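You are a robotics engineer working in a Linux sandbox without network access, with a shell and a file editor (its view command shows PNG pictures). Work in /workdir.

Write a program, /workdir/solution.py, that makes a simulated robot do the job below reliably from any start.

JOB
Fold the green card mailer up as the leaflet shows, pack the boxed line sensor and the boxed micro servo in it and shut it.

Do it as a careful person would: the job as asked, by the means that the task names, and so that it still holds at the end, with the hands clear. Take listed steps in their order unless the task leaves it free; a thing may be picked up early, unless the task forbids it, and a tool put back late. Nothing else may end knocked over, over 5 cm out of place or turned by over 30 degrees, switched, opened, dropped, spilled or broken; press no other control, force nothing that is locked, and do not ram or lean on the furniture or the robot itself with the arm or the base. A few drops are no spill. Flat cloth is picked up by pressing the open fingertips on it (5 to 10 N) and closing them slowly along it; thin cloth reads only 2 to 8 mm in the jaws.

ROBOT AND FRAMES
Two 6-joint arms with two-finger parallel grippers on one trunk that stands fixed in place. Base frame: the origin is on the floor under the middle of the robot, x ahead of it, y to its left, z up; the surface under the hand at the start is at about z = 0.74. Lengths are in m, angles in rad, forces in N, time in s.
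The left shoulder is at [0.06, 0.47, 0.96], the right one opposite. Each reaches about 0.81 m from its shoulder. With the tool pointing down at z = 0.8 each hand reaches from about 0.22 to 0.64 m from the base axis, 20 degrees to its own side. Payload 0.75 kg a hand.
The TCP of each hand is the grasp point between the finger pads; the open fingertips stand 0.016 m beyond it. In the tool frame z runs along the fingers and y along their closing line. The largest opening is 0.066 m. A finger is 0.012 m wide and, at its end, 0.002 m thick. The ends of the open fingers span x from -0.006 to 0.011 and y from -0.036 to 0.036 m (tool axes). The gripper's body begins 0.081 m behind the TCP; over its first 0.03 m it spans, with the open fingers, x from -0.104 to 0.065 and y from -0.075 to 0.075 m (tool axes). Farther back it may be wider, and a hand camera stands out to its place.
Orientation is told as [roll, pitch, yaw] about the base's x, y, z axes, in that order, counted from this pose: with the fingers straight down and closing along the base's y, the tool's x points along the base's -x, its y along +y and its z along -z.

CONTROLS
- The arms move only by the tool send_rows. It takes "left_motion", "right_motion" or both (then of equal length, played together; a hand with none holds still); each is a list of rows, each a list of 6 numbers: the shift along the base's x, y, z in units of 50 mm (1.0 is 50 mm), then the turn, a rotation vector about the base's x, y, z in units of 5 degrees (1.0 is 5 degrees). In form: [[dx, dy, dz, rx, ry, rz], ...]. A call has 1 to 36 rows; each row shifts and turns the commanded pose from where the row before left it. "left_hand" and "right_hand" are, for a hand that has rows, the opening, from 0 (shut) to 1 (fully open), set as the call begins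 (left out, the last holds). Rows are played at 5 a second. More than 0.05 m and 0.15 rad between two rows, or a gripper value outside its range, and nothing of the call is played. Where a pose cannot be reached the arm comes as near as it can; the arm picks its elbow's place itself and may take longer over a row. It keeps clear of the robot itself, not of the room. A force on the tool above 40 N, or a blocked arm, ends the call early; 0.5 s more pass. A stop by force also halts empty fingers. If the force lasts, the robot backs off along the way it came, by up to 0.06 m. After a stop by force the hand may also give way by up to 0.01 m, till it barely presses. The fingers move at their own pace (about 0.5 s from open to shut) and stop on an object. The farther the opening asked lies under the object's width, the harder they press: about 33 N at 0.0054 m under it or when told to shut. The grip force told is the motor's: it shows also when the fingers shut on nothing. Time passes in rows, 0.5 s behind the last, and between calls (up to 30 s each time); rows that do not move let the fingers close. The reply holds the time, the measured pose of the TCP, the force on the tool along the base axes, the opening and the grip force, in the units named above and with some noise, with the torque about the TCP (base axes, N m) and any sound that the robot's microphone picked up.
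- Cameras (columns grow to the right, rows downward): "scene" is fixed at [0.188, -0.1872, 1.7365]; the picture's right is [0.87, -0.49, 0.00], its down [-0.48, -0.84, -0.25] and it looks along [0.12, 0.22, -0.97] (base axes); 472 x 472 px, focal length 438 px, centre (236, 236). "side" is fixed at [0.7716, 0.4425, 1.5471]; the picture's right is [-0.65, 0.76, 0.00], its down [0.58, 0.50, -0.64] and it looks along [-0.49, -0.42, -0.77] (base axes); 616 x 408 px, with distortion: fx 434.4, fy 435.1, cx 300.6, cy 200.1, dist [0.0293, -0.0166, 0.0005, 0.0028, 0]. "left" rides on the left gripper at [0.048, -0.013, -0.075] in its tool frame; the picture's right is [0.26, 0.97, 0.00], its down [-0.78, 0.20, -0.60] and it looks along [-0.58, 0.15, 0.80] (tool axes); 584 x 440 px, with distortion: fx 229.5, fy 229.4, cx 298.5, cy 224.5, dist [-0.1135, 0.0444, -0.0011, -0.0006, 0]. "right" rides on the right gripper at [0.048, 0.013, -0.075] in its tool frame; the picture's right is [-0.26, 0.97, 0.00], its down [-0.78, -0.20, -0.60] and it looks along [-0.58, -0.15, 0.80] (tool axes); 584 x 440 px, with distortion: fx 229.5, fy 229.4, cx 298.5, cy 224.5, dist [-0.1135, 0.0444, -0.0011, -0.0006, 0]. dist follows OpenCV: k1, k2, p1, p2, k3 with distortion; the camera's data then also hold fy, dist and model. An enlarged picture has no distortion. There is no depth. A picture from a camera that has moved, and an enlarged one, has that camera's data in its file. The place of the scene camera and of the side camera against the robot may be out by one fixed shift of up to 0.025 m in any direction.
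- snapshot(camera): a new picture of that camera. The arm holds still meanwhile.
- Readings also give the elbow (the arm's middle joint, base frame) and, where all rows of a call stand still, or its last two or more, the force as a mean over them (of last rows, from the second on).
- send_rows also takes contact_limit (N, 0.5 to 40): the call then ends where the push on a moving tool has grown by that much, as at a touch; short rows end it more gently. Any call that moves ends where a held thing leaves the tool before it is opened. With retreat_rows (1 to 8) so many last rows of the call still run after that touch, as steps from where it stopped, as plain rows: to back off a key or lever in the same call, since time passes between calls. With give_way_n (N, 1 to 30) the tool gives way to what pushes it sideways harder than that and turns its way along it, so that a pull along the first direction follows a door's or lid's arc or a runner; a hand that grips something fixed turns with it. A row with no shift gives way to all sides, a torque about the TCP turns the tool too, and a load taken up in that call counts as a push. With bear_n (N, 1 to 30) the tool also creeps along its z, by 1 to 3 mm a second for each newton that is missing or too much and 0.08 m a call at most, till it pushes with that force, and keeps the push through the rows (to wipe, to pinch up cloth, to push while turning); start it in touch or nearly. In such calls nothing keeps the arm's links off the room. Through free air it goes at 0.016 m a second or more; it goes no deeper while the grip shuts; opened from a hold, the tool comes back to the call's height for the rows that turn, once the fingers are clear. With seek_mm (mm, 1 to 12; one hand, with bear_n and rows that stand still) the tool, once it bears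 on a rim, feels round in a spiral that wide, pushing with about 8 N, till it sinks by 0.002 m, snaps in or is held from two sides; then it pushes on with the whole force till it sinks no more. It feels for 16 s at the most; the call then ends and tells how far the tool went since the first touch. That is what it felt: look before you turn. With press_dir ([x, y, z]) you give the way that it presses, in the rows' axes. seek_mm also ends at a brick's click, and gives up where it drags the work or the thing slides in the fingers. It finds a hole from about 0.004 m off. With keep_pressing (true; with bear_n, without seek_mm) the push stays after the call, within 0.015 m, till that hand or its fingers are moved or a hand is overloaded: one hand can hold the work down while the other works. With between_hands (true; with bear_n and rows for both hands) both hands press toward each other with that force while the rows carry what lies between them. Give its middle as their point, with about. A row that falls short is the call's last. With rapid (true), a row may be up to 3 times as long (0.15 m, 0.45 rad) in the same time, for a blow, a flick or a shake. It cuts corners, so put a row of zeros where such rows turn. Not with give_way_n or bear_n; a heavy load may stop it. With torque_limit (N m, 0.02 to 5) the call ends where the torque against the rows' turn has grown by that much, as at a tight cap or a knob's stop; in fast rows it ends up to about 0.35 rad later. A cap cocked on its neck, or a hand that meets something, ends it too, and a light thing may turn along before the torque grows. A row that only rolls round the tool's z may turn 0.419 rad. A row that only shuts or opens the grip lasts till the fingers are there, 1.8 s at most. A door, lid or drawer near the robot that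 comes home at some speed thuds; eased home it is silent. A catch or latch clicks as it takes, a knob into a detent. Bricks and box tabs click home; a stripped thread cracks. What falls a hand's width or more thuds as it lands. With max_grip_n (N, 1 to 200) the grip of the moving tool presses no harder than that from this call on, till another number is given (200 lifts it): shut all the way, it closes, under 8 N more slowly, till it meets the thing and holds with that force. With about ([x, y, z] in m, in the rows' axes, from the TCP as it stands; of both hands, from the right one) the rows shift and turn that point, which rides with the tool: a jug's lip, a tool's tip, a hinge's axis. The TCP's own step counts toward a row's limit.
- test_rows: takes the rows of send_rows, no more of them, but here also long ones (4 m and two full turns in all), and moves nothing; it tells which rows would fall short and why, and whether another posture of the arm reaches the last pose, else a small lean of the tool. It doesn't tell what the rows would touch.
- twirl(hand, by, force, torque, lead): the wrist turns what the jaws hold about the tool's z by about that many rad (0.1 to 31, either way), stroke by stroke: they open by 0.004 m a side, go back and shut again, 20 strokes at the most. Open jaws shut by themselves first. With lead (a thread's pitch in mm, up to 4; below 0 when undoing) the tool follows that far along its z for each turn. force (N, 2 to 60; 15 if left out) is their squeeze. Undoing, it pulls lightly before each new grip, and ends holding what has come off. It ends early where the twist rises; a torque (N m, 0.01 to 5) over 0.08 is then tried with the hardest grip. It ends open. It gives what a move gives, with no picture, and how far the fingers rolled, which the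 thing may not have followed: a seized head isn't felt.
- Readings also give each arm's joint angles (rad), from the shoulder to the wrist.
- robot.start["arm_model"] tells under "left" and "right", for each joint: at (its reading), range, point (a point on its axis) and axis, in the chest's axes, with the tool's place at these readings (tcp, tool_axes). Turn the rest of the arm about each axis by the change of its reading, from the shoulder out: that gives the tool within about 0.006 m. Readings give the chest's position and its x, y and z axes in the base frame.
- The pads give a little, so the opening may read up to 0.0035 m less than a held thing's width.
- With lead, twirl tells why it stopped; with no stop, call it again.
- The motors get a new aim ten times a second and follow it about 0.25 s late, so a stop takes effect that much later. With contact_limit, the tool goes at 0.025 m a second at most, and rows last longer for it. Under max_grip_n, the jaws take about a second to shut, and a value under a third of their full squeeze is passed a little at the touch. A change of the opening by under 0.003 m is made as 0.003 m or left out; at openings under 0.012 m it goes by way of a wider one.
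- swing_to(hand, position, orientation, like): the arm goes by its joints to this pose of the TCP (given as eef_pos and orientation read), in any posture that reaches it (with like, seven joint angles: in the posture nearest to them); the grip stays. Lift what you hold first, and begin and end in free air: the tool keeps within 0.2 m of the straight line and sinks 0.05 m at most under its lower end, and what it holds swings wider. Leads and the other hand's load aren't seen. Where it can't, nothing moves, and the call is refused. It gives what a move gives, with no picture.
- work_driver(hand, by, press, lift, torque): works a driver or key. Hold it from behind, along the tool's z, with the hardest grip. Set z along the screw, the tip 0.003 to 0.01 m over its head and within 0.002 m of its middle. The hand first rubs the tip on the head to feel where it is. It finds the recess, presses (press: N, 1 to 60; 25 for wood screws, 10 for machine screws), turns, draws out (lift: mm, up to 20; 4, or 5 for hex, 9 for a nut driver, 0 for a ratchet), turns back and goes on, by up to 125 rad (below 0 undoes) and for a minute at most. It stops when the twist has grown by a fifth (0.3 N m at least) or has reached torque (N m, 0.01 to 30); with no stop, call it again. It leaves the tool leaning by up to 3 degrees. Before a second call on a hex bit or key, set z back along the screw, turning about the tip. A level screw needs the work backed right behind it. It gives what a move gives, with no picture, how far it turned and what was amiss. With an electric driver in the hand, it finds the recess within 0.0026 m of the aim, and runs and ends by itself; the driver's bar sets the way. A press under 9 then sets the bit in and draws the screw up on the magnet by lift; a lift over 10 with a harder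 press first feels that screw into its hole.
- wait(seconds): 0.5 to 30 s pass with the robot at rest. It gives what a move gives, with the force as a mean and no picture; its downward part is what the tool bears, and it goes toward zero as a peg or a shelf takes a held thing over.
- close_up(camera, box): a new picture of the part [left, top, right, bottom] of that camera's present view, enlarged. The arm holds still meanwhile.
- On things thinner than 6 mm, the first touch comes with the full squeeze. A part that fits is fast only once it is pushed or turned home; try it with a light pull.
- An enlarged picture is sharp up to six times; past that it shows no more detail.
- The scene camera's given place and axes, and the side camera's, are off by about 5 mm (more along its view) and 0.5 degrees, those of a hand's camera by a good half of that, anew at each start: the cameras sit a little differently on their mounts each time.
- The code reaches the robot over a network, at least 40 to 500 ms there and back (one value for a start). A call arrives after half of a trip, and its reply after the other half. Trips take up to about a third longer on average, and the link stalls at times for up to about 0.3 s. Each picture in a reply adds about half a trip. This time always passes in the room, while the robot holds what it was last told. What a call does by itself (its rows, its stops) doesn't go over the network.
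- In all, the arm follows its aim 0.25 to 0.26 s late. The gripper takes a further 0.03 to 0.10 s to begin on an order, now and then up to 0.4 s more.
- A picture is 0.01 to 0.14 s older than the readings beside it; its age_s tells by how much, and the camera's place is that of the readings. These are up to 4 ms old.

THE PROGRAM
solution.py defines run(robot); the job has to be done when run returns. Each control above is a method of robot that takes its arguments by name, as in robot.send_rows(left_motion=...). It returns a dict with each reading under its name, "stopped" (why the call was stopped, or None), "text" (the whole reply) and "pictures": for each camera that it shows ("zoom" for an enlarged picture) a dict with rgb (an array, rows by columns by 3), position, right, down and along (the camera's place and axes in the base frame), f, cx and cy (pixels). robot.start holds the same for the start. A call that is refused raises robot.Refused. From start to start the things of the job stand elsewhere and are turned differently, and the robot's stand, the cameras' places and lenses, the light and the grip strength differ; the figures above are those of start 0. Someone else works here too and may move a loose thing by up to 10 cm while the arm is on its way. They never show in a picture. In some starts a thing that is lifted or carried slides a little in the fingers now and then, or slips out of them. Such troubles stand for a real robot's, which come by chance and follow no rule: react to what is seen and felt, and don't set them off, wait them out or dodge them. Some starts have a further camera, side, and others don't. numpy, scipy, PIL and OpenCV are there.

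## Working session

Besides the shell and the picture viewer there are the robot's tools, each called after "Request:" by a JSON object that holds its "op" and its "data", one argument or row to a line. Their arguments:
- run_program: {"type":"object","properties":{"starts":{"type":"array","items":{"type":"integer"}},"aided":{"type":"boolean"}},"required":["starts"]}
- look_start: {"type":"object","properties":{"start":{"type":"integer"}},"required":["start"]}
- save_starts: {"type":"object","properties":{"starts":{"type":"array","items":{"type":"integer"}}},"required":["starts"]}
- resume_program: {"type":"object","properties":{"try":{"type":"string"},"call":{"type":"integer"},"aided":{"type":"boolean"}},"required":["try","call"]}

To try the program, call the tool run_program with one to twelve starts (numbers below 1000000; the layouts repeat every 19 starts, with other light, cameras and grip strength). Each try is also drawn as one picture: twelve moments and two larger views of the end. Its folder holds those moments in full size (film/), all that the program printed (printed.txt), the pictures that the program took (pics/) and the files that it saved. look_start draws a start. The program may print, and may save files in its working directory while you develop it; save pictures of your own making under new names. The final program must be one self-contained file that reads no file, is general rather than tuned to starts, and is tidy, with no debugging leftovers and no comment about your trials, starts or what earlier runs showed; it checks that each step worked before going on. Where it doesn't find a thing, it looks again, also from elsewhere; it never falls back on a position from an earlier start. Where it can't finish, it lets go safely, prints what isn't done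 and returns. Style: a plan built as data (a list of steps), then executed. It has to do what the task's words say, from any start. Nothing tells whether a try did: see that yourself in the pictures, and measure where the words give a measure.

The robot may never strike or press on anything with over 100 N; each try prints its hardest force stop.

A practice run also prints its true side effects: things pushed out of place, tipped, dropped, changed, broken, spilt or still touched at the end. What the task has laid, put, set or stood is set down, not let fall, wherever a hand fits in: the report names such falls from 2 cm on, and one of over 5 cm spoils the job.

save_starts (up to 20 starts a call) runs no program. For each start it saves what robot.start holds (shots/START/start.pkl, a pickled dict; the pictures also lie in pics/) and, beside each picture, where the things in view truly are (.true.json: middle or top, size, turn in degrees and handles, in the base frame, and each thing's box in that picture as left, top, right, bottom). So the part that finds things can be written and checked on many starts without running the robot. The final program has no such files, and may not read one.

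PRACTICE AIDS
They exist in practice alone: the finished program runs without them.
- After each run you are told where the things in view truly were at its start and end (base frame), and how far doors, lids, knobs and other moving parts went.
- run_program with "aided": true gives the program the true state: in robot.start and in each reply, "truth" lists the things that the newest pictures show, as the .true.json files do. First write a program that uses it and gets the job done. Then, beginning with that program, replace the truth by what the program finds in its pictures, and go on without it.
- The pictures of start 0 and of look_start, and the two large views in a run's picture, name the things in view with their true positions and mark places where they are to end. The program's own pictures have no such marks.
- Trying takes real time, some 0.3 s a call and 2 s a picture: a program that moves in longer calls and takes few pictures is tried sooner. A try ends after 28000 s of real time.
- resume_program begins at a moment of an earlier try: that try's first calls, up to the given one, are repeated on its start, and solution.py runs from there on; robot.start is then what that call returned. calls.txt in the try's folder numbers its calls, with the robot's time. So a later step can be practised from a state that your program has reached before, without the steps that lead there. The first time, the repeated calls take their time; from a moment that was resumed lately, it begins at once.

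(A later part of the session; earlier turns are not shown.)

Request:
{"op": "run_program", "data": {
  "starts": [100,101,102,103,104,105,106,107,108,109,110,111]
}}

```text
start 100: the program ran to its end; ended at 966 s after 439 calls; force stops 1, the hardest at 40 N; side effects: none; picture: runs/063_start100/film.png
truly, at the start (base frame, m): green card mailer middle [0.344, 0.042, 0.741], turned -119.0 degrees; boxed line sensor middle [0.4, -0.221, 0.748], turned -89.0 degrees; green card mailer inside top [0.348, 0.04, 0.743], turned -119.0 degrees; boxed micro servo middle [0.437, 0.369, 0.748], turned -115.0 degrees; green card mailer left front ear middle [0.329, 0.181, 0.741], turned to -0.0 degrees (shut 90.0, open 0.0); green card mailer right outer wall middle [0.284, -0.065, 0.741], turned to -0.0 degrees (shut 90.0, open 0.0); green card mailer right wall top middle [0.268, -0.094, 0.741], turned to 0.0 degrees (shut 90.0, open 0.0); green card mailer front wall middle [0.272, 0.083, 0.741], turned to 0.0 degrees (shut 90.0, open 0.0); green card mailer left outer wall middle [0.405, 0.149, 0.741], turned to -0.0 degrees (shut 90.0, open 0.0); green card mailer right front ear middle [0.217, -0.017, 0.741], turned to -0.0 degrees (shut 90.0, open 0.0); green card mailer right inner wall middle [0.252, -0.122, 0.741], turned to 0.0 degrees (shut 90.0, open 0.0); green card mailer right back ear middle [0.36, -0.097, 0.741], turned to 0.0 degrees (shut 90.0, open 0.0); green card mailer left wall top middle [0.421, 0.178, 0.741], turned to 0.0 degrees (shut 90.0, open 0.0); green card mailer left inner wall middle [0.437, 0.206, 0.741], turned to 0.0 degrees (shut 90.0, open 0.0); green card mailer back wall middle [0.417, 0.001,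 0.741], turned to -0.0 degrees (shut 90.0, open 0.0); green card mailer left back ear middle [0.472, 0.1, 0.741], turned to 0.0 degrees (shut 90.0, open 0.0)
truly, at the end (base frame, m): green card mailer middle [0.388, -0.002, 0.741], turned -89.0 degrees; boxed line sensor middle [0.394, -0.035, 0.751], turned 1.0 degrees; green card mailer inside top [0.392, -0.002, 0.743], turned -89.0 degrees; boxed micro servo middle [0.392, 0.036, 0.751], turned -179.0 degrees; green card mailer right wall top middle [0.389, -0.092, 0.801], turned to 80.8 degrees (shut 90.0, open 0.0); green card mailer left wall top middle [0.386, 0.088, 0.801], turned to 80.7 degrees (shut 90.0, open 0.0); green card mailer right front ear middle [0.357, -0.093, 0.771], turned to 89.5 degrees (shut 90.0, open 0.0); green card mailer right outer wall middle [0.389, -0.096, 0.771], turned to 89.6 degrees (shut 90.0, open 0.0); green card mailer right inner wall middle [0.389, -0.089, 0.773], turned to 98.4 degrees (shut 90.0, open 0.0); green card mailer left front ear middle [0.354, 0.087, 0.771], turned to 89.5 degrees (shut 90.0, open 0.0); green card mailer right lid wing middle [0.39, -0.084, 0.777], turned to 91.9 degrees (shut 90.0, open 0.0); green card mailer left outer wall middle [0.386, 0.091, 0.771], turned to 89.6 degrees (shut 90.0, open 0.0); green card mailer left inner wall middle [0.386, 0.084, 0.773], turned to 98.5 degrees (shut 90.0, open 0.0); green card mailer right back ear middle [0.419, -0.092, 0.769], turned to 89.5 degrees (shut 90.0, open 0.0); green card mailer left lid wing middle [0.387, 0.079, 0.777], turned to 92.8 degrees (shut 90.0, open 0.0); green card mailer left back ear middle [0.416, 0.088, 0.769], turned to 89.5 degrees (shut 90.0, open 0.0)
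truly, parts that move: green card mailer left front ear turns from 90 (shut) to 0 (open) degrees: -0 at the start, -62.6 to 153.5 on the way, 89.5 at the end; green card mailer right outer wall turns from 90 (shut) to 0 (open) degrees: -0 at the start, -0.6 to 90.6 on the way, 89.6 at the end; green card mailer right wall top turns from 90 (shut) to 0 (open) degrees: 0 at the start, -1 to 98.9 on the way, 80.8 at the end; green card mailer front wall turns from 90 (shut) to 0 (open) degrees: 0 at the start, 0 to 158.1 on the way, 86.4 at the end; green card mailer left outer wall turns from 90 (shut) to 0 (open) degrees: -0 at the start, -0 to 90.5 on the way, 89.6 at the end; green card mailer right front ear turns from 90 (shut) to 0 (open) degrees: -0 at the start, -62.6 to 154.5 on the way, 89.5 at the end; green card mailer right inner wall turns from 90 (shut) to 0 (open) degrees: 0 at the start, 0 to 109.2 on the way, 98.4 at the end; green card mailer right back ear turns from 90 (shut) to 0 (open) degrees: 0 at the start, -64.1 to 152.4 on the way, 89.5 at the end
Setback while trying to crease the front and back walls: stopped in row 1 (right hand): the force on the tool passed its limit at 40 N (the readings are from after the stop); the commanded pose is now the measured one
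The mailer is folded, packed and shut.

start 101: the program ran to its end; ended at 863 s after 415 calls; force stops 0; side effects: none; picture: runs/063_start101/film.png
truly, at the start (base frame, m): green card mailer middle [0.309, 0.076, 0.741], turned -75.0 degrees; boxed line sensor middle [0.372, -0.299, 0.748], turned -118.0 degrees; green card mailer inside top [0.313, 0.077, 0.743], turned -75.0 degrees; boxed micro servo middle [0.341, 0.377, 0.748], turned -56.0 degrees; green card mailer right inner wall middle [0.356, -0.106, 0.741], turned to 0.0 degrees (shut 90.0, open 0.0); green card mailer right wall top middle [0.348, -0.075, 0.741], turned to 0.0 degrees (shut 90.0, open 0.0); green card mailer right outer wall middle [0.34, -0.043, 0.741], turned to -0.0 degrees (shut 90.0, open 0.0); green card mailer right front ear middle [0.258, -0.054, 0.741], turned to -0.0 degrees (shut 90.0, open 0.0); green card mailer right back ear middle [0.417, -0.013, 0.741], turned to 0.0 degrees (shut 90.0, open 0.0); green card mailer left back ear middle [0.36, 0.207, 0.741], turned to 0.0 degrees (shut 90.0, open 0.0); green card mailer left wall top middle [0.27, 0.227, 0.741], turned to 0.0 degrees (shut 90.0, open 0.0); green card mailer left inner wall middle [0.262, 0.258, 0.741], turned to 0.0 degrees (shut 90.0, open 0.0); green card mailer left outer wall middle [0.278, 0.195, 0.741], turned to -0.0 degrees (shut 90.0, open 0.0); green card mailer left lid wing middle [0.444, 0.218, 0.741], turned to 0.0 degrees (shut 90.0, open 0.0); green card mailer front wall middle [0.229, 0.055, 0.741], turned to 0.0 degrees (shut 90.0, open 0.0); green card mailer right lid wing middle [0.496, 0.018, 0.741], turned to 0.0 degrees (shut 90.0, open 0.0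)
truly, at the end (base frame, m): green card mailer middle [0.388, 0.002, 0.741], turned -89.0 degrees; boxed line sensor middle [0.391, -0.033, 0.751], turned 1.0 degrees; green card mailer inside top [0.392, 0.002, 0.743], turned -89.0 degrees; boxed micro servo middle [0.393, 0.04, 0.751], turned -179.0 degrees; green card mailer left wall top middle [0.386, 0.092, 0.801], turned to 81.4 degrees (shut 90.0, open 0.0); green card mailer right wall top middle [0.39, -0.089, 0.801], turned to 80.5 degrees (shut 90.0, open 0.0); green card mailer left front ear middle [0.354, 0.091, 0.771], turned to 89.5 degrees (shut 90.0, open 0.0); green card mailer left outer wall middle [0.386, 0.095, 0.771], turned to 89.6 degrees (shut 90.0, open 0.0); green card mailer right front ear middle [0.358, -0.089, 0.771], turned to 89.6 degrees (shut 90.0, open 0.0); green card mailer right outer wall middle [0.39, -0.092, 0.771], turned to 89.6 degrees (shut 90.0, open 0.0); green card mailer left inner wall middle [0.386, 0.088, 0.773], turned to 97.8 degrees (shut 90.0, open 0.0); green card mailer left lid wing middle [0.387, 0.082, 0.777], turned to 94.8 degrees (shut 90.0, open 0.0); green card mailer right inner wall middle [0.389, -0.085, 0.773], turned to 98.7 degrees (shut 90.0, open 0.0); green card mailer right lid wing middle [0.39, -0.079, 0.777], turned to 93.4 degrees (shut 90.0, open 0.0); green card mailer left back ear middle [0.416, 0.092, 0.769], turned to 89.5 degrees (shut 90.0, open 0.0); green card mailer right back ear middle [0.419, -0.088, 0.769], turned to 89.5 degrees (shut 90.0, open 0.0)
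truly, parts that move: green card mailer right inner wall turns from 90 (shut) to 0 (open) degrees: 0 at the start, 0 to 109.1 on the way, 98.7 at the end; green card mailer right wall top turns from 90 (shut) to 0 (open) degrees: 0 at the start, -0.9 to 99.2 on the way, 80.5 at the end; green card mailer right outer wall turns from 90 (shut) to 0 (open) degrees: -0 at the start, -0.5 to 90.5 on the way, 89.6 at the end; green card mailer right front ear turns from 90 (shut) to 0 (open) degrees: -0 at the start, -62.9 to 151.4 on the way, 89.6 at the end; green card mailer right back ear turns from 90 (shut) to 0 (open) degrees: 0 at the start, -64.2 to 152.7 on the way, 89.5 at the end; green card mailer left back ear turns from 90 (shut) to 0 (open) degrees: 0 at the start, -63.2 to 155.5 on the way, 89.5 at the end; green card mailer left wall top turns from 90 (shut) to 0 (open) degrees: 0 at the start, -0.2 to 99.2 on the way, 81.4 at the end; green card mailer left inner wall turns from 90 (shut) to 0 (open) degrees: 0 at the start, 0 to 107.7 on the way, 97.8 at the end
The mailer is folded, packed and shut.

start 102: the program ran to its end; ended at 1085 s after 465 calls; force stops 0; side effects: none; picture: runs/063_start102/film.png
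truly, at the start (base frame, m): green card mailer middle [0.355, 0.01, 0.741], turned -90.0 degrees; boxed line sensor middle [0.456, -0.285, 0.748], turned -122.0 degrees; green card mailer inside top [0.359, 0.01, 0.743], turned -90.0 degrees; boxed micro servo middle [0.414, 0.328, 0.748], turned -103.0 degrees; green card mailer right inner wall middle [0.355, -0.178, 0.741], turned to 0.0 degrees (shut 90.0, open 0.0); green card mailer right wall top middle [0.355, -0.145, 0.741], turned to 0.0 degrees (shut 90.0, open 0.0); green card mailer right outer wall middle [0.355, -0.113, 0.741], turned to -0.0 degrees (shut 90.0, open 0.0); green card mailer right back ear middle [0.438, -0.103, 0.741], turned to 0.0 degrees (shut 90.0, open 0.0); green card mailer left inner wall middle [0.355, 0.199, 0.741], turned to 0.0 degrees (shut 90.0, open 0.0); green card mailer right front ear middle [0.273, -0.103, 0.741], turned to -0.0 degrees (shut 90.0, open 0.0); green card mailer left wall top middle [0.355, 0.166, 0.741], turned to 0.0 degrees (shut 90.0, open 0.0); green card mailer left outer wall middle [0.355, 0.133, 0.741], turned to -0.0 degrees (shut 90.0, open 0.0); green card mailer left back ear middle [0.437, 0.124, 0.741], turned to 0.0 degrees (shut 90.0, open 0.0); green card mailer right lid wing middle [0.521, -0.093, 0.741], turned to 0.0 degrees (shut 90.0, open 0.0); green card mailer back wall middle [0.439, 0.01, 0.741], turned to -0.0 degrees (shut 90.0, open 0.0); green card mailer left front ear middle [0.273, 0.124, 0.741], turned to -0.0 degrees (shut 90.0, open 0.0)
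truly, at the end (base frame, m): green card mailer middle [0.394, -0.009, 0.741], turned -86.0 degrees; boxed line sensor middle [0.391, -0.046, 0.751], turned 2.0 degrees; green card mailer inside top [0.398, -0.009, 0.743], turned -86.0 degrees; boxed micro servo middle [0.391, 0.033, 0.751], turned -174.0 degrees; green card mailer right lid wing middle [0.398, -0.092, 0.814], turned to 89.4 degrees (shut 90.0, open 0.0); green card mailer right wall top middle [0.401, -0.099, 0.801], turned to 81.9 degrees (shut 90.0, open 0.0); green card mailer left lid wing middle [0.385, 0.072, 0.814], turned to 89.6 degrees (shut 90.0, open 0.0); green card mailer left wall top middle [0.387, 0.081, 0.801], turned to 81.7 degrees (shut 90.0, open 0.0); green card mailer right front ear middle [0.368, -0.102, 0.772], turned to 89.4 degrees (shut 90.0, open 0.0); green card mailer right outer wall middle [0.401, -0.103, 0.771], turned to 89.6 degrees (shut 90.0, open 0.0); green card mailer right inner wall middle [0.401, -0.095, 0.772], turned to 97.3 degrees (shut 90.0, open 0.0); green card mailer left outer wall middle [0.387, 0.084, 0.771], turned to 89.6 degrees (shut 90.0, open 0.0); green card mailer left front ear middle [0.355, 0.078, 0.772], turned to 89.7 degrees (shut 90.0, open 0.0); green card mailer right back ear middle [0.431, -0.097, 0.769], turned to 89.5 degrees (shut 90.0, open 0.0); green card mailer left inner wall middle [0.388, 0.077, 0.772], turned to 97.5 degrees (shut 90.0, open 0.0); green card mailer left back ear middle [0.417, 0.083, 0.769], turned to 89.5 degrees (shut 90.0, open 0.0)
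truly, parts that move: green card mailer right inner wall turns from 90 (shut) to 0 (open) degrees: 0 at the start, 0 to 109.6 on the way, 97.3 at the end; green card mailer right wall top turns from 90 (shut) to 0 (open) degrees: 0 at the start, -0.9 to 99.1 on the way, 81.9 at the end; green card mailer right outer wall turns from 90 (shut) to 0 (open) degrees: -0 at the start, -0.7 to 90.8 on the way, 89.6 at the end; green card mailer right back ear turns from 90 (shut) to 0 (open) degrees: 0 at the start, -61.5 to 148.2 on the way, 89.5 at the end; green card mailer left inner wall turns from 90 (shut) to 0 (open) degrees: 0 at the start, 0 to 109.1 on the way, 97.5 at the end; green card mailer right front ear turns from 90 (shut) to 0 (open) degrees: -0 at the start, -60.4 to 155.3 on the way, 89.4 at the end; green card mailer left wall top turns from 90 (shut) to 0 (open) degrees: 0 at the start, -0.1 to 99 on the way, 81.7 at the end; green card mailer left outer wall turns from 90 (shut) to 0 (open) degrees: -0 at the start, -0 to 90.5 on the way, 89.6 at the end
Setback while trying to shut the lid: the lid catches on the way down
Setback while trying to shut the lid: the lid catches on the way down
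Setback while trying to shut the lid: the lid catches on the way down
Stopping: could not shut the lid.
Not done: shut the lid; press the lid home

start 103: the program ran to its end; ended at 991 s after 421 calls; force stops 0; side effects: none; picture: runs/063_start103/film.png
truly, at the start (base frame, m): green card mailer middle [0.338, 0.054, 0.741], turned -65.0 degrees; boxed line sensor middle [0.378, -0.289, 0.748], turned -98.0 degrees; green card mailer inside top [0.341, 0.056, 0.743], turned -65.0 degrees; boxed micro servo middle [0.392, 0.313, 0.748], turned -119.0 degrees; green card mailer right front ear middle [0.312, -0.084, 0.741], turned to -0.0 degrees (shut 90.0, open 0.0); green card mailer front wall middle [0.263, 0.018, 0.741], turned to 0.0 degrees (shut 90.0, open 0.0); green card mailer left outer wall middle [0.285, 0.165, 0.741], turned to -0.0 degrees (shut 90.0, open 0.0); green card mailer left wall top middle [0.271, 0.195, 0.741], turned to 0.0 degrees (shut 90.0, open 0.0); green card mailer left back ear middle [0.363, 0.192, 0.741], turned to 0.0 degrees (shut 90.0, open 0.0); green card mailer right outer wall middle [0.39, -0.057, 0.741], turned to -0.0 degrees (shut 90.0, open 0.0); green card mailer left inner wall middle [0.257, 0.224, 0.741], turned to 0.0 degrees (shut 90.0, open 0.0); green card mailer right wall top middle [0.404, -0.087, 0.741], turned to 0.0 degrees (shut 90.0, open 0.0); green card mailer left front ear middle [0.215, 0.121, 0.741], turned to -0.0 degrees (shut 90.0, open 0.0); green card mailer right inner wall middle [0.418, -0.116, 0.741], turned to 0.0 degrees (shut 90.0, open 0.0); green card mailer back wall middle [0.413, 0.09, 0.741], turned to -0.0 degrees (shut 90.0, open 0.0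); green card mailer left lid wing middle [0.444, 0.218, 0.741], turned to 0.0 degrees (shut 90.0, open 0.0)
truly, at the end (base frame, m): green card mailer middle [0.398, 0.011, 0.741], turned -92.0 degrees; boxed line sensor middle [0.402, -0.021, 0.751], turned -3.0 degrees; green card mailer inside top [0.402, 0.011, 0.743], turned -92.0 degrees; boxed micro servo middle [0.405, 0.048, 0.751], turned 179.0 degrees; green card mailer left wall top middle [0.402, 0.101, 0.801], turned to 82.2 degrees (shut 90.0, open 0.0); green card mailer left front ear middle [0.37, 0.102, 0.771], turned to 89.4 degrees (shut 90.0, open 0.0); green card mailer left outer wall middle [0.402, 0.105, 0.771], turned to 89.6 degrees (shut 90.0, open 0.0); green card mailer right wall top middle [0.395, -0.079, 0.801], turned to 86.3 degrees (shut 90.0, open 0.0); green card mailer left inner wall middle [0.402, 0.098, 0.772], turned to 97.0 degrees (shut 90.0, open 0.0); green card mailer left lid wing middle [0.402, 0.091, 0.777], turned to 94.7 degrees (shut 90.0, open 0.0); green card mailer left back ear middle [0.431, 0.1, 0.769], turned to 89.5 degrees (shut 90.0, open 0.0); green card mailer right front ear middle [0.363, -0.078, 0.771], turned to 89.7 degrees (shut 90.0, open 0.0); green card mailer right outer wall middle [0.395, -0.082, 0.771], turned to 89.5 degrees (shut 90.0, open 0.0); green card mailer right inner wall middle [0.395, -0.075, 0.772], turned to 93.0 degrees (shut 90.0, open 0.0); green card mailer right lid wing middle [0.396, -0.07, 0.777], turned to 93.1 degrees (shut 90.0, open 0.0); green card mailer right back ear middle [0.425, -0.08, 0.769], turned to 89.5 degrees (shut 90.0, open 0.0)
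truly, parts that move: green card mailer right front ear turns from 90 (shut) to 0 (open) degrees: -0 at the start, -45.5 to 151.8 on the way, 89.7 at the end; green card mailer front wall turns from 90 (shut) to 0 (open) degrees: 0 at the start, 0 to 153 on the way, 85.9 at the end; green card mailer left outer wall turns from 90 (shut) to 0 (open) degrees: -0 at the start, -0 to 90.5 on the way, 89.6 at the end; green card mailer left wall top turns from 90 (shut) to 0 (open) degrees: 0 at the start, -0.2 to 98.5 on the way, 82.2 at the end; green card mailer left back ear turns from 90 (shut) to 0 (open) degrees: 0 at the start, -64.4 to 153.9 on the way, 89.5 at the end; green card mailer right outer wall turns from 90 (shut) to 0 (open) degrees: -0 at the start, -3.1 to 90.4 on the way, 89.5 at the end; green card mailer left inner wall turns from 90 (shut) to 0 (open) degrees: 0 at the start, 0 to 109.3 on the way, 97 at the end; green card mailer right wall top turns from 90 (shut) to 0 (open) degrees: 0 at the start, -1 to 98.8 on the way, 86.3 at the end
The mailer is folded, packed and shut.

start 104: the program ran to its end; ended at 844 s after 415 calls; force stops 0; side effects: none; picture: runs/063_start104/film.png
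truly, at the start (base frame, m): green card mailer middle [0.362, -0.004, 0.741], turned -83.0 degrees; boxed line sensor middle [0.401, -0.296, 0.748], turned -80.0 degrees; green card mailer inside top [0.366, -0.003, 0.743], turned -83.0 degrees; boxed micro servo middle [0.393, 0.356, 0.748], turned -55.0 degrees; green card mailer left wall top middle [0.343, 0.151, 0.741], turned to 0.0 degrees (shut 90.0, open 0.0); green card mailer left outer wall middle [0.347, 0.118, 0.741], turned to -0.0 degrees (shut 90.0, open 0.0); green card mailer left inner wall middle [0.339, 0.183, 0.741], turned to 0.0 degrees (shut 90.0, open 0.0); green card mailer right front ear middle [0.295, -0.127, 0.741], turned to -0.0 degrees (shut 90.0, open 0.0); green card mailer right outer wall middle [0.377, -0.126, 0.741], turned to -0.0 degrees (shut 90.0, open 0.0); green card mailer right wall top middle [0.381, -0.158, 0.741], turned to 0.0 degrees (shut 90.0, open 0.0); green card mailer left front ear middle [0.266, 0.099, 0.741], turned to -0.0 degrees (shut 90.0, open 0.0); green card mailer right inner wall middle [0.385, -0.19, 0.741], turned to 0.0 degrees (shut 90.0, open 0.0); green card mailer left back ear middle [0.429, 0.119, 0.741], turned to 0.0 degrees (shut 90.0, open 0.0); green card mailer front wall middle [0.279, -0.014, 0.741], turned to 0.0 degrees (shut 90.0, open 0.0); green card mailer right back ear middle [0.458, -0.106, 0.741], turned to 0.0 degrees (shut 90.0, open 0.0); green card mailer back wall middle [0.445, 0.007, 0.741], turned to -0.0 degrees (shut 90.0, open 0.0)
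truly, at the end (base frame, m): green card mailer middle [0.391, 0.009, 0.741], turned -91.0 degrees; boxed line sensor middle [0.39, -0.023, 0.751], turned -2.0 degrees; green card mailer inside top [0.395, 0.009, 0.743], turned -91.0 degrees; boxed micro servo middle [0.395, 0.047, 0.751], turned -180.0 degrees; green card mailer left wall top middle [0.394, 0.099, 0.801], turned to 80.8 degrees (shut 90.0, open 0.0); green card mailer right wall top middle [0.389, -0.081, 0.801], turned to 81.4 degrees (shut 90.0, open 0.0); green card mailer left front ear middle [0.362, 0.1, 0.771], turned to 89.5 degrees (shut 90.0, open 0.0); green card mailer left outer wall middle [0.394, 0.102, 0.771], turned to 89.6 degrees (shut 90.0, open 0.0); green card mailer left inner wall middle [0.393, 0.095, 0.773], turned to 98.4 degrees (shut 90.0, open 0.0); green card mailer left lid wing middle [0.394, 0.09, 0.777], turned to 93.4 degrees (shut 90.0, open 0.0); green card mailer right front ear middle [0.357, -0.08, 0.771], turned to 89.8 degrees (shut 90.0, open 0.0); green card mailer right outer wall middle [0.389, -0.085, 0.771], turned to 89.6 degrees (shut 90.0, open 0.0); green card mailer left back ear middle [0.423, 0.098, 0.769], turned to 89.5 degrees (shut 90.0, open 0.0); green card mailer right inner wall middle [0.389, -0.077, 0.773], turned to 97.8 degrees (shut 90.0, open 0.0); green card mailer right lid wing middle [0.39, -0.071, 0.777], turned to 94.2 degrees (shut 90.0, open 0.0); green card mailer right back ear middle [0.419, -0.082, 0.769], turned to 89.5 degrees (shut 90.0, open 0.0)
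truly, parts that move: green card mailer left wall top turns from 90 (shut) to 0 (open) degrees: 0 at the start, -0.2 to 98.2 on the way, 80.8 at the end; green card mailer left outer wall turns from 90 (shut) to 0 (open) degrees: -0 at the start, -0 to 91 on the way, 89.6 at the end; green card mailer left inner wall turns from 90 (shut) to 0 (open) degrees: 0 at the start, 0 to 109.9 on the way, 98.4 at the end; green card mailer right front ear turns from 90 (shut) to 0 (open) degrees: -0 at the start, -63.7 to 160.5 on the way, 89.8 at the end; green card mailer right outer wall turns from 90 (shut) to 0 (open) degrees: -0 at the start, -0.2 to 91.2 on the way, 89.6 at the end; green card mailer right wall top turns from 90 (shut) to 0 (open) degrees: 0 at the start, -1 to 98.2 on the way, 81.4 at the end; green card mailer left front ear turns from 90 (shut) to 0 (open) degrees: -0 at the start, -63.7 to 157.7 on the way, 89.5 at the end; green card mailer right inner wall turns from 90 (shut) to 0 (open) degrees: 0 at the start, 0 to 109.8 on the way, 97.8 at the end
The mailer is folded, packed and shut.

start 105: the program ran to its end; ended at 869 s after 414 calls; force stops 0; side effects: none; picture: runs/063_start105/film.png
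truly, at the start (base frame, m): green card mailer middle [0.299, -0.09, 0.741], turned -98.0 degrees; boxed line sensor middle [0.391, -0.301, 0.748], turned -78.0 degrees; green card mailer inside top [0.303, -0.091, 0.743], turned -98.0 degrees; boxed micro servo middle [0.411, 0.331, 0.748], turned -109.0 degrees; green card mailer right back ear middle [0.365, -0.214, 0.741], turned to 0.0 degrees (shut 90.0, open 0.0); green card mailer left inner wall middle [0.324, 0.096, 0.741], turned to 0.0 degrees (shut 90.0, open 0.0); green card mailer right outer wall middle [0.282, -0.212, 0.741], turned to -0.0 degrees (shut 90.0, open 0.0); green card mailer right wall top middle [0.278, -0.245, 0.741], turned to 0.0 degrees (shut 90.0, open 0.0); green card mailer left wall top middle [0.319, 0.064, 0.741], turned to 0.0 degrees (shut 90.0, open 0.0); green card mailer right inner wall middle [0.274, -0.277, 0.741], turned to 0.0 degrees (shut 90.0, open 0.0); green card mailer left outer wall middle [0.315, 0.032, 0.741], turned to -0.0 degrees (shut 90.0, open 0.0); green card mailer right lid wing middle [0.449, -0.215, 0.741], turned to 0.0 degrees (shut 90.0, open 0.0); green card mailer back wall middle [0.382, -0.101, 0.741], turned to -0.0 degrees (shut 90.0, open 0.0); green card mailer left back ear middle [0.395, 0.011, 0.741], turned to 0.0 degrees (shut 90.0, open 0.0); green card mailer left front ear middle [0.232, 0.033, 0.741], turned to -0.0 degrees (shut 90.0, open 0.0); green card mailer right front ear middle [0.202, -0.192, 0.741], turned to -0.0 degrees (shut 90.0, open 0.0)
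truly, at the end (base frame, m): green card mailer middle [0.397, 0.0, 0.741], turned -91.0 degrees; boxed line sensor middle [0.4, -0.032, 0.751], turned 0.0 degrees; green card mailer inside top [0.401, 0.0, 0.743], turned -91.0 degrees; boxed micro servo middle [0.401, 0.039, 0.751], turned -180.0 degrees; green card mailer left wall top middle [0.398, 0.091, 0.801], turned to 81.8 degrees (shut 90.0, open 0.0); green card mailer right wall top middle [0.396, -0.09, 0.801], turned to 86.9 degrees (shut 90.0, open 0.0); green card mailer left front ear middle [0.366, 0.091, 0.771], turned to 89.5 degrees (shut 90.0, open 0.0); green card mailer left outer wall middle [0.398, 0.094, 0.771], turned to 89.6 degrees (shut 90.0, open 0.0); green card mailer right front ear middle [0.363, -0.089, 0.771], turned to 89.7 degrees (shut 90.0, open 0.0); green card mailer left inner wall middle [0.398, 0.087, 0.772], turned to 97.5 degrees (shut 90.0, open 0.0); green card mailer right outer wall middle [0.396, -0.093, 0.771], turned to 89.5 degrees (shut 90.0, open 0.0); green card mailer left lid wing middle [0.399, 0.081, 0.777], turned to 94.0 degrees (shut 90.0, open 0.0); green card mailer right inner wall middle [0.396, -0.086, 0.772], turned to 92.4 degrees (shut 90.0, open 0.0); green card mailer right lid wing middle [0.396, -0.08, 0.777], turned to 93.3 degrees (shut 90.0, open 0.0); green card mailer left back ear middle [0.428, 0.09, 0.769], turned to 89.5 degrees (shut 90.0, open 0.0); green card mailer right back ear middle [0.425, -0.09, 0.769], turned to 89.5 degrees (shut 90.0, open 0.0)
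truly, parts that move: green card mailer right back ear turns from 90 (shut) to 0 (open) degrees: 0 at the start, -61.3 to 150.5 on the way, 89.5 at the end; green card mailer left inner wall turns from 90 (shut) to 0 (open) degrees: 0 at the start, 0 to 109.5 on the way, 97.5 at the end; green card mailer right outer wall turns from 90 (shut) to 0 (open) degrees: -0 at the start, -2.7 to 90.7 on the way, 89.5 at the end; green card mailer right wall top turns from 90 (shut) to 0 (open) degrees: 0 at the start, -0.9 to 98.6 on the way, 86.9 at the end; green card mailer left wall top turns from 90 (shut) to 0 (open) degrees: 0 at the start, -0.2 to 98.3 on the way, 81.8 at the end; green card mailer right inner wall turns from 90 (shut) to 0 (open) degrees: 0 at the start, 0 to 109.4 on the way, 92.4 at the end; green card mailer left outer wall turns from 90 (shut) to 0 (open) degrees: -0 at the start, -0 to 90.7 on the way, 89.6 at the end; green card mailer right lid wing turns from 90 (shut) to 0 (open) degrees: 0 at the start, -0.2 to 161.1 on the way, 93.3 at the end
Setback while trying to pack the boxed line sensor: the boxed line sensor is not between the fingers
The mailer is folded, packed and shut.

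start 106: the program ran to its end; ended at 946 s after 444 calls; force stops 0; side effects: none; picture: runs/063_start106/film.png
truly, at the start (base frame, m): green card mailer middle [0.372, -0.067, 0.741], turned -79.0 degrees; boxed line sensor middle [0.516, -0.341, 0.748], turned -113.0 degrees; green card mailer inside top [0.376, -0.066, 0.743], turned -79.0 degrees; boxed micro servo middle [0.484, 0.325, 0.748], turned -67.0 degrees; green card mailer left inner wall middle [0.337, 0.118, 0.741], turned to 0.0 degrees (shut 90.0, open 0.0); green card mailer left wall top middle [0.343, 0.086, 0.741], turned to 0.0 degrees (shut 90.0, open 0.0); green card mailer left outer wall middle [0.349, 0.054, 0.741], turned to -0.0 degrees (shut 90.0, open 0.0); green card mailer right front ear middle [0.313, -0.194, 0.741], turned to -0.0 degrees (shut 90.0, open 0.0); green card mailer left front ear middle [0.27, 0.03, 0.741], turned to -0.0 degrees (shut 90.0, open 0.0); green card mailer left back ear middle [0.432, 0.06, 0.741], turned to 0.0 degrees (shut 90.0, open 0.0); green card mailer front wall middle [0.291, -0.082, 0.741], turned to 0.0 degrees (shut 90.0, open 0.0); green card mailer right outer wall middle [0.395, -0.187, 0.741], turned to -0.0 degrees (shut 90.0, open 0.0); green card mailer right wall top middle [0.402, -0.22, 0.741], turned to 0.0 degrees (shut 90.0, open 0.0); green card mailer right inner wall middle [0.408, -0.251, 0.741], turned to 0.0 degrees (shut 90.0, open 0.0); green card mailer right back ear middle [0.474, -0.163, 0.741], turned to 0.0 degrees (shut 90.0, open 0.0); green card mailer back wall middle [0.455, -0.051, 0.741], turned to -0.0 degrees (shut 90.0, open 0.0)
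truly, at the end (base frame, m): green card mailer middle [0.384, 0.006, 0.741], turned -88.0 degrees; boxed line sensor middle [0.389, -0.028, 0.751], turned 2.0 degrees; green card mailer inside top [0.388, 0.006, 0.743], turned -88.0 degrees; boxed micro servo middle [0.386, 0.044, 0.751], turned -178.0 degrees; green card mailer left wall top middle [0.381, 0.096, 0.801], turned to 85.2 degrees (shut 90.0, open 0.0); green card mailer right wall top middle [0.386, -0.084, 0.801], turned to 81.9 degrees (shut 90.0, open 0.0); green card mailer right front ear middle [0.354, -0.085, 0.771], turned to 89.7 degrees (shut 90.0, open 0.0); green card mailer left front ear middle [0.349, 0.095, 0.771], turned to 89.5 degrees (shut 90.0, open 0.0); green card mailer left outer wall middle [0.381, 0.099, 0.771], turned to 89.5 degrees (shut 90.0, open 0.0); green card mailer right outer wall middle [0.387, -0.088, 0.771], turned to 89.6 degrees (shut 90.0, open 0.0); green card mailer left inner wall middle [0.381, 0.092, 0.772], turned to 94.1 degrees (shut 90.0, open 0.0); green card mailer right inner wall middle [0.386, -0.081, 0.772], turned to 97.3 degrees (shut 90.0, open 0.0); green card mailer left lid wing middle [0.382, 0.086, 0.777], turned to 95.3 degrees (shut 90.0, open 0.0); green card mailer right lid wing middle [0.387, -0.074, 0.777], turned to 94.9 degrees (shut 90.0, open 0.0); green card mailer left back ear middle [0.411, 0.097, 0.769], turned to 89.5 degrees (shut 90.0, open 0.0); green card mailer right back ear middle [0.416, -0.083, 0.769], turned to 89.6 degrees (shut 90.0, open 0.0)
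truly, parts that move: green card mailer left inner wall turns from 90 (shut) to 0 (open) degrees: 0 at the start, 0 to 110.5 on the way, 94.1 at the end; green card mailer left wall top turns from 90 (shut) to 0 (open) degrees: 0 at the start, -0.2 to 98.5 on the way, 85.2 at the end; green card mailer left outer wall turns from 90 (shut) to 0 (open) degrees: -0 at the start, -0 to 90.5 on the way, 89.5 at the end; green card mailer right front ear turns from 90 (shut) to 0 (open) degrees: -0 at the start, -46.7 to 153.3 on the way, 89.7 at the end; green card mailer left front ear turns from 90 (shut) to 0 (open) degrees: -0 at the start, -46.7 to 154 on the way, 89.5 at the end; green card mailer left back ear turns from 90 (shut) to 0 (open) degrees: 0 at the start, -64.8 to 154.7 on the way, 89.5 at the end; green card mailer front wall turns from 90 (shut) to 0 (open) degrees: 0 at the start, -0.1 to 153.4 on the way, 86.3 at the end; green card mailer right outer wall turns from 90 (shut) to 0 (open) degrees: -0 at the start, -0.4 to 90.5 on the way, 89.6 at the end
The mailer is folded, packed and shut.

start 107: the program ran to its end; ended at 887 s after 458 calls; force stops 0; side effects: none; picture: runs/063_start107/film.png
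truly, at the start (base frame, m): green card mailer middle [0.307, 0.132, 0.741], turned -58.0 degrees; boxed line sensor middle [0.408, -0.254, 0.748], turned -80.0 degrees; green card mailer inside top [0.31, 0.134, 0.743], turned -58.0 degrees; boxed micro servo middle [0.392, 0.397, 0.748], turned -97.0 degrees; green card mailer right wall top middle [0.39, 0.0, 0.741], turned to 0.0 degrees (shut 90.0, open 0.0); green card mailer right front ear middle [0.298, -0.008, 0.741], turned to -0.0 degrees (shut 90.0, open 0.0); green card mailer right inner wall middle [0.407, -0.027, 0.741], turned to 0.0 degrees (shut 90.0, open 0.0); green card mailer right outer wall middle [0.373, 0.028, 0.741], turned to -0.0 degrees (shut 90.0, open 0.0); green card mailer left back ear middle [0.315, 0.272, 0.741], turned to 0.0 degrees (shut 90.0, open 0.0); green card mailer left lid wing middle [0.391, 0.308, 0.741], turned to 0.0 degrees (shut 90.0, open 0.0); green card mailer right back ear middle [0.437, 0.08, 0.741], turned to 0.0 degrees (shut 90.0, open 0.0); green card mailer front wall middle [0.236, 0.087, 0.741], turned to 0.0 degrees (shut 90.0, open 0.0); green card mailer left outer wall middle [0.241, 0.235, 0.741], turned to -0.0 degrees (shut 90.0, open 0.0); green card mailer left wall top middle [0.223, 0.263, 0.741], turned to 0.0 degrees (shut 90.0, open 0.0); green card mailer back wall middle [0.377, 0.176, 0.741], turned to -0.0 degrees (shut 90.0, open 0.0); green card mailer lid middle [0.446, 0.22, 0.741], turned to -0.0 degrees (shut 90.0, open 0.0)
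truly, at the end (base frame, m): green card mailer middle [0.397, 0.002, 0.741], turned -90.0 degrees; boxed line sensor middle [0.4, -0.031, 0.751], turned 0.0 degrees; green card mailer inside top [0.401, 0.002, 0.743], turned -90.0 degrees; boxed micro servo middle [0.405, 0.038, 0.751], turned 177.0 degrees; green card mailer left wall top middle [0.397, 0.092, 0.801], turned to 88.8 degrees (shut 90.0, open 0.0); green card mailer right wall top middle [0.396, -0.088, 0.801], turned to 80.4 degrees (shut 90.0, open 0.0); green card mailer left front ear middle [0.365, 0.092, 0.771], turned to 89.4 degrees (shut 90.0, open 0.0); green card mailer left outer wall middle [0.397, 0.095, 0.771], turned to 89.5 degrees (shut 90.0, open 0.0); green card mailer right front ear middle [0.364, -0.088, 0.771], turned to 89.7 degrees (shut 90.0, open 0.0); green card mailer right outer wall middle [0.396, -0.092, 0.771], turned to 89.6 degrees (shut 90.0, open 0.0); green card mailer left inner wall middle [0.397, 0.088, 0.772], turned to 90.5 degrees (shut 90.0, open 0.0); green card mailer left lid wing middle [0.398, 0.082, 0.777], turned to 94.1 degrees (shut 90.0, open 0.0); green card mailer right inner wall middle [0.396, -0.085, 0.773], turned to 98.8 degrees (shut 90.0, open 0.0); green card mailer right lid wing middle [0.397, -0.079, 0.777], turned to 93.7 degrees (shut 90.0, open 0.0); green card mailer left back ear middle [0.427, 0.092, 0.769], turned to 89.5 degrees (shut 90.0, open 0.0); green card mailer right back ear middle [0.426, -0.088, 0.769], turned to 89.5 degrees (shut 90.0, open 0.0)
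truly, parts that move: green card mailer right wall top turns from 90 (shut) to 0 (open) degrees: 0 at the start, -1 to 99.1 on the way, 80.4 at the end; green card mailer right front ear turns from 90 (shut) to 0 (open) degrees: -0 at the start, -69.6 to 151.3 on the way, 89.7 at the end; green card mailer right inner wall turns from 90 (shut) to 0 (open) degrees: 0 at the start, 0 to 109.8 on the way, 98.8 at the end; green card mailer right outer wall turns from 90 (shut) to 0 (open) degrees: -0 at the start, -0.3 to 90.6 on the way, 89.6 at the end; green card mailer left back ear turns from 90 (shut) to 0 (open) degrees: 0 at the start, -66.9 to 155.6 on the way, 89.5 at the end; green card mailer left lid wing turns from 90 (shut) to 0 (open) degrees: 0 at the start, -21 to 161.5 on the way, 94.1 at the end; green card mailer right back ear turns from 90 (shut) to 0 (open) degrees: 0 at the start, -68.6 to 154.4 on the way, 89.5 at the end; green card mailer front wall turns from 90 (shut) to 0 (open) degrees: 0 at the start, 0 to 160.5 on the way, 86.4 at the end
The mailer is folded, packed and shut.

start 108: the program ran to its end; ended at 982 s after 415 calls; force stops 0; side effects: none; picture: runs/063_start108/film.png
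truly, at the start (base frame, m): green card mailer middle [0.298, -0.06, 0.741], turned -86.0 degrees; boxed line sensor middle [0.387, -0.323, 0.748], turned -68.0 degrees; green card mailer inside top [0.302, -0.06, 0.743], turned -86.0 degrees; boxed micro servo middle [0.341, 0.273, 0.748], turned -60.0 degrees; green card mailer right lid wing middle [0.47, -0.153, 0.741], turned to 0.0 degrees (shut 90.0, open 0.0); green card mailer right back ear middle [0.387, -0.168, 0.741], turned to 0.0 degrees (shut 90.0, open 0.0); green card mailer right inner wall middle [0.309, -0.248, 0.741], turned to 0.0 degrees (shut 90.0, open 0.0); green card mailer left back ear middle [0.373, 0.059, 0.741], turned to 0.0 degrees (shut 90.0, open 0.0); green card mailer left outer wall middle [0.29, 0.063, 0.741], turned to -0.0 degrees (shut 90.0, open 0.0); green card mailer left wall top middle [0.288, 0.096, 0.741], turned to 0.0 degrees (shut 90.0, open 0.0); green card mailer right wall top middle [0.307, -0.215, 0.741], turned to 0.0 degrees (shut 90.0, open 0.0); green card mailer left inner wall middle [0.286, 0.128, 0.741], turned to 0.0 degrees (shut 90.0, open 0.0); green card mailer left lid wing middle [0.457, 0.054, 0.741], turned to 0.0 degrees (shut 90.0, open 0.0); green card mailer right outer wall middle [0.305, -0.183, 0.741], turned to -0.0 degrees (shut 90.0, open 0.0); green card mailer back wall middle [0.381, -0.055, 0.741], turned to -0.0 degrees (shut 90.0, open 0.0); green card mailer left front ear middle [0.209, 0.049, 0.741], turned to -0.0 degrees (shut 90.0, open 0.0)
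truly, at the end (base frame, m): green card mailer middle [0.388, 0.01, 0.741], turned -87.0 degrees; boxed line sensor middle [0.391, -0.022, 0.751], turned 3.0 degrees; green card mailer inside top [0.392, 0.01, 0.743], turned -87.0 degrees; boxed micro servo middle [0.392, 0.048, 0.751], turned -178.0 degrees; green card mailer left wall top middle [0.384, 0.1, 0.8], turned to 91.2 degrees (shut 90.0, open 0.0); green card mailer right wall top middle [0.392, -0.08, 0.801], turned to 81.9 degrees (shut 90.0, open 0.0); green card mailer left front ear middle [0.352, 0.099, 0.771], turned to 89.4 degrees (shut 90.0, open 0.0); green card mailer left outer wall middle [0.384, 0.104, 0.771], turned to 89.5 degrees (shut 90.0, open 0.0); green card mailer left inner wall middle [0.384, 0.097, 0.771], turned to 88.1 degrees (shut 90.0, open 0.0); green card mailer left lid wing middle [0.385, 0.091, 0.777], turned to 94.3 degrees (shut 90.0, open 0.0); green card mailer right front ear middle [0.36, -0.081, 0.771], turned to 89.6 degrees (shut 90.0, open 0.0); green card mailer right outer wall middle [0.392, -0.083, 0.771], turned to 89.6 degrees (shut 90.0, open 0.0); green card mailer left back ear middle [0.414, 0.102, 0.769], turned to 89.5 degrees (shut 90.0, open 0.0); green card mailer right inner wall middle [0.392, -0.076, 0.772], turned to 97.3 degrees (shut 90.0, open 0.0); green card mailer right lid wing middle [0.392, -0.071, 0.777], turned to 92.5 degrees (shut 90.0, open 0.0); green card mailer right back ear middle [0.422, -0.078, 0.769], turned to 89.5 degrees (shut 90.0, open 0.0)
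truly, parts that move: green card mailer right lid wing turns from 90 (shut) to 0 (open) degrees: 0 at the start, -0.6 to 159 on the way, 92.5 at the end; green card mailer right back ear turns from 90 (shut) to 0 (open) degrees: 0 at the start, -64.1 to 151.6 on the way, 89.5 at the end; green card mailer right inner wall turns from 90 (shut) to 0 (open) degrees: 0 at the start, 0 to 109.6 on the way, 97.3 at the end; green card mailer left back ear turns from 90 (shut) to 0 (open) degrees: 0 at the start, -62.9 to 155.1 on the way, 89.5 at the end; green card mailer left outer wall turns from 90 (shut) to 0 (open) degrees: -0 at the start, -0.1 to 90.7 on the way, 89.5 at the end; green card mailer left wall top turns from 90 (shut) to 0 (open) degrees: 0 at the start, -0.2 to 98.8 on the way, 91.2 at the end; green card mailer right wall top turns from 90 (shut) to 0 (open) degrees: 0 at the start, -0.9 to 99.3 on the way, 81.9 at the end; green card mailer left inner wall turns from 90 (shut) to 0 (open) degrees: 0 at the start, 0 to 109.8 on the way, 88.1 at the end
The mailer is folded, packed and shut.

start 109: the program ran to its end; ended at 931 s after 415 calls; force stops 0; side effects: none; picture: runs/063_start109/film.png
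truly, at the start (base frame, m): green card mailer middle [0.285, 0.021, 0.741], turned -91.0 degrees; boxed line sensor middle [0.362, -0.32, 0.748], turned -74.0 degrees; green card mailer inside top [0.289, 0.021, 0.743], turned -91.0 degrees; boxed micro servo middle [0.339, 0.281, 0.748], turned -103.0 degrees; green card mailer left back ear middle [0.369, 0.133, 0.741], turned to 0.0 degrees (shut 90.0, open 0.0); green card mailer left wall top middle [0.288, 0.177, 0.741], turned to 0.0 degrees (shut 90.0, open 0.0); green card mailer left inner wall middle [0.289, 0.209, 0.741], turned to 0.0 degrees (shut 90.0, open 0.0); green card mailer left outer wall middle [0.287, 0.144, 0.741], turned to -0.0 degrees (shut 90.0, open 0.0); green card mailer left lid wing middle [0.453, 0.121, 0.741], turned to 0.0 degrees (shut 90.0, open 0.0); green card mailer right back ear middle [0.364, -0.094, 0.741], turned to 0.0 degrees (shut 90.0, open 0.0); green card mailer right inner wall middle [0.28, -0.167, 0.741], turned to 0.0 degrees (shut 90.0, open 0.0); green card mailer right wall top middle [0.281, -0.135, 0.741], turned to 0.0 degrees (shut 90.0, open 0.0); green card mailer right outer wall middle [0.282, -0.102, 0.741], turned to -0.0 degrees (shut 90.0, open 0.0); green card mailer right lid wing middle [0.448, -0.086, 0.741], turned to 0.0 degrees (shut 90.0, open 0.0); green card mailer back wall middle [0.368, 0.019, 0.741], turned to -0.0 degrees (shut 90.0, open 0.0); green card mailer left front ear middle [0.205, 0.137, 0.741], turned to -0.0 degrees (shut 90.0, open 0.0)
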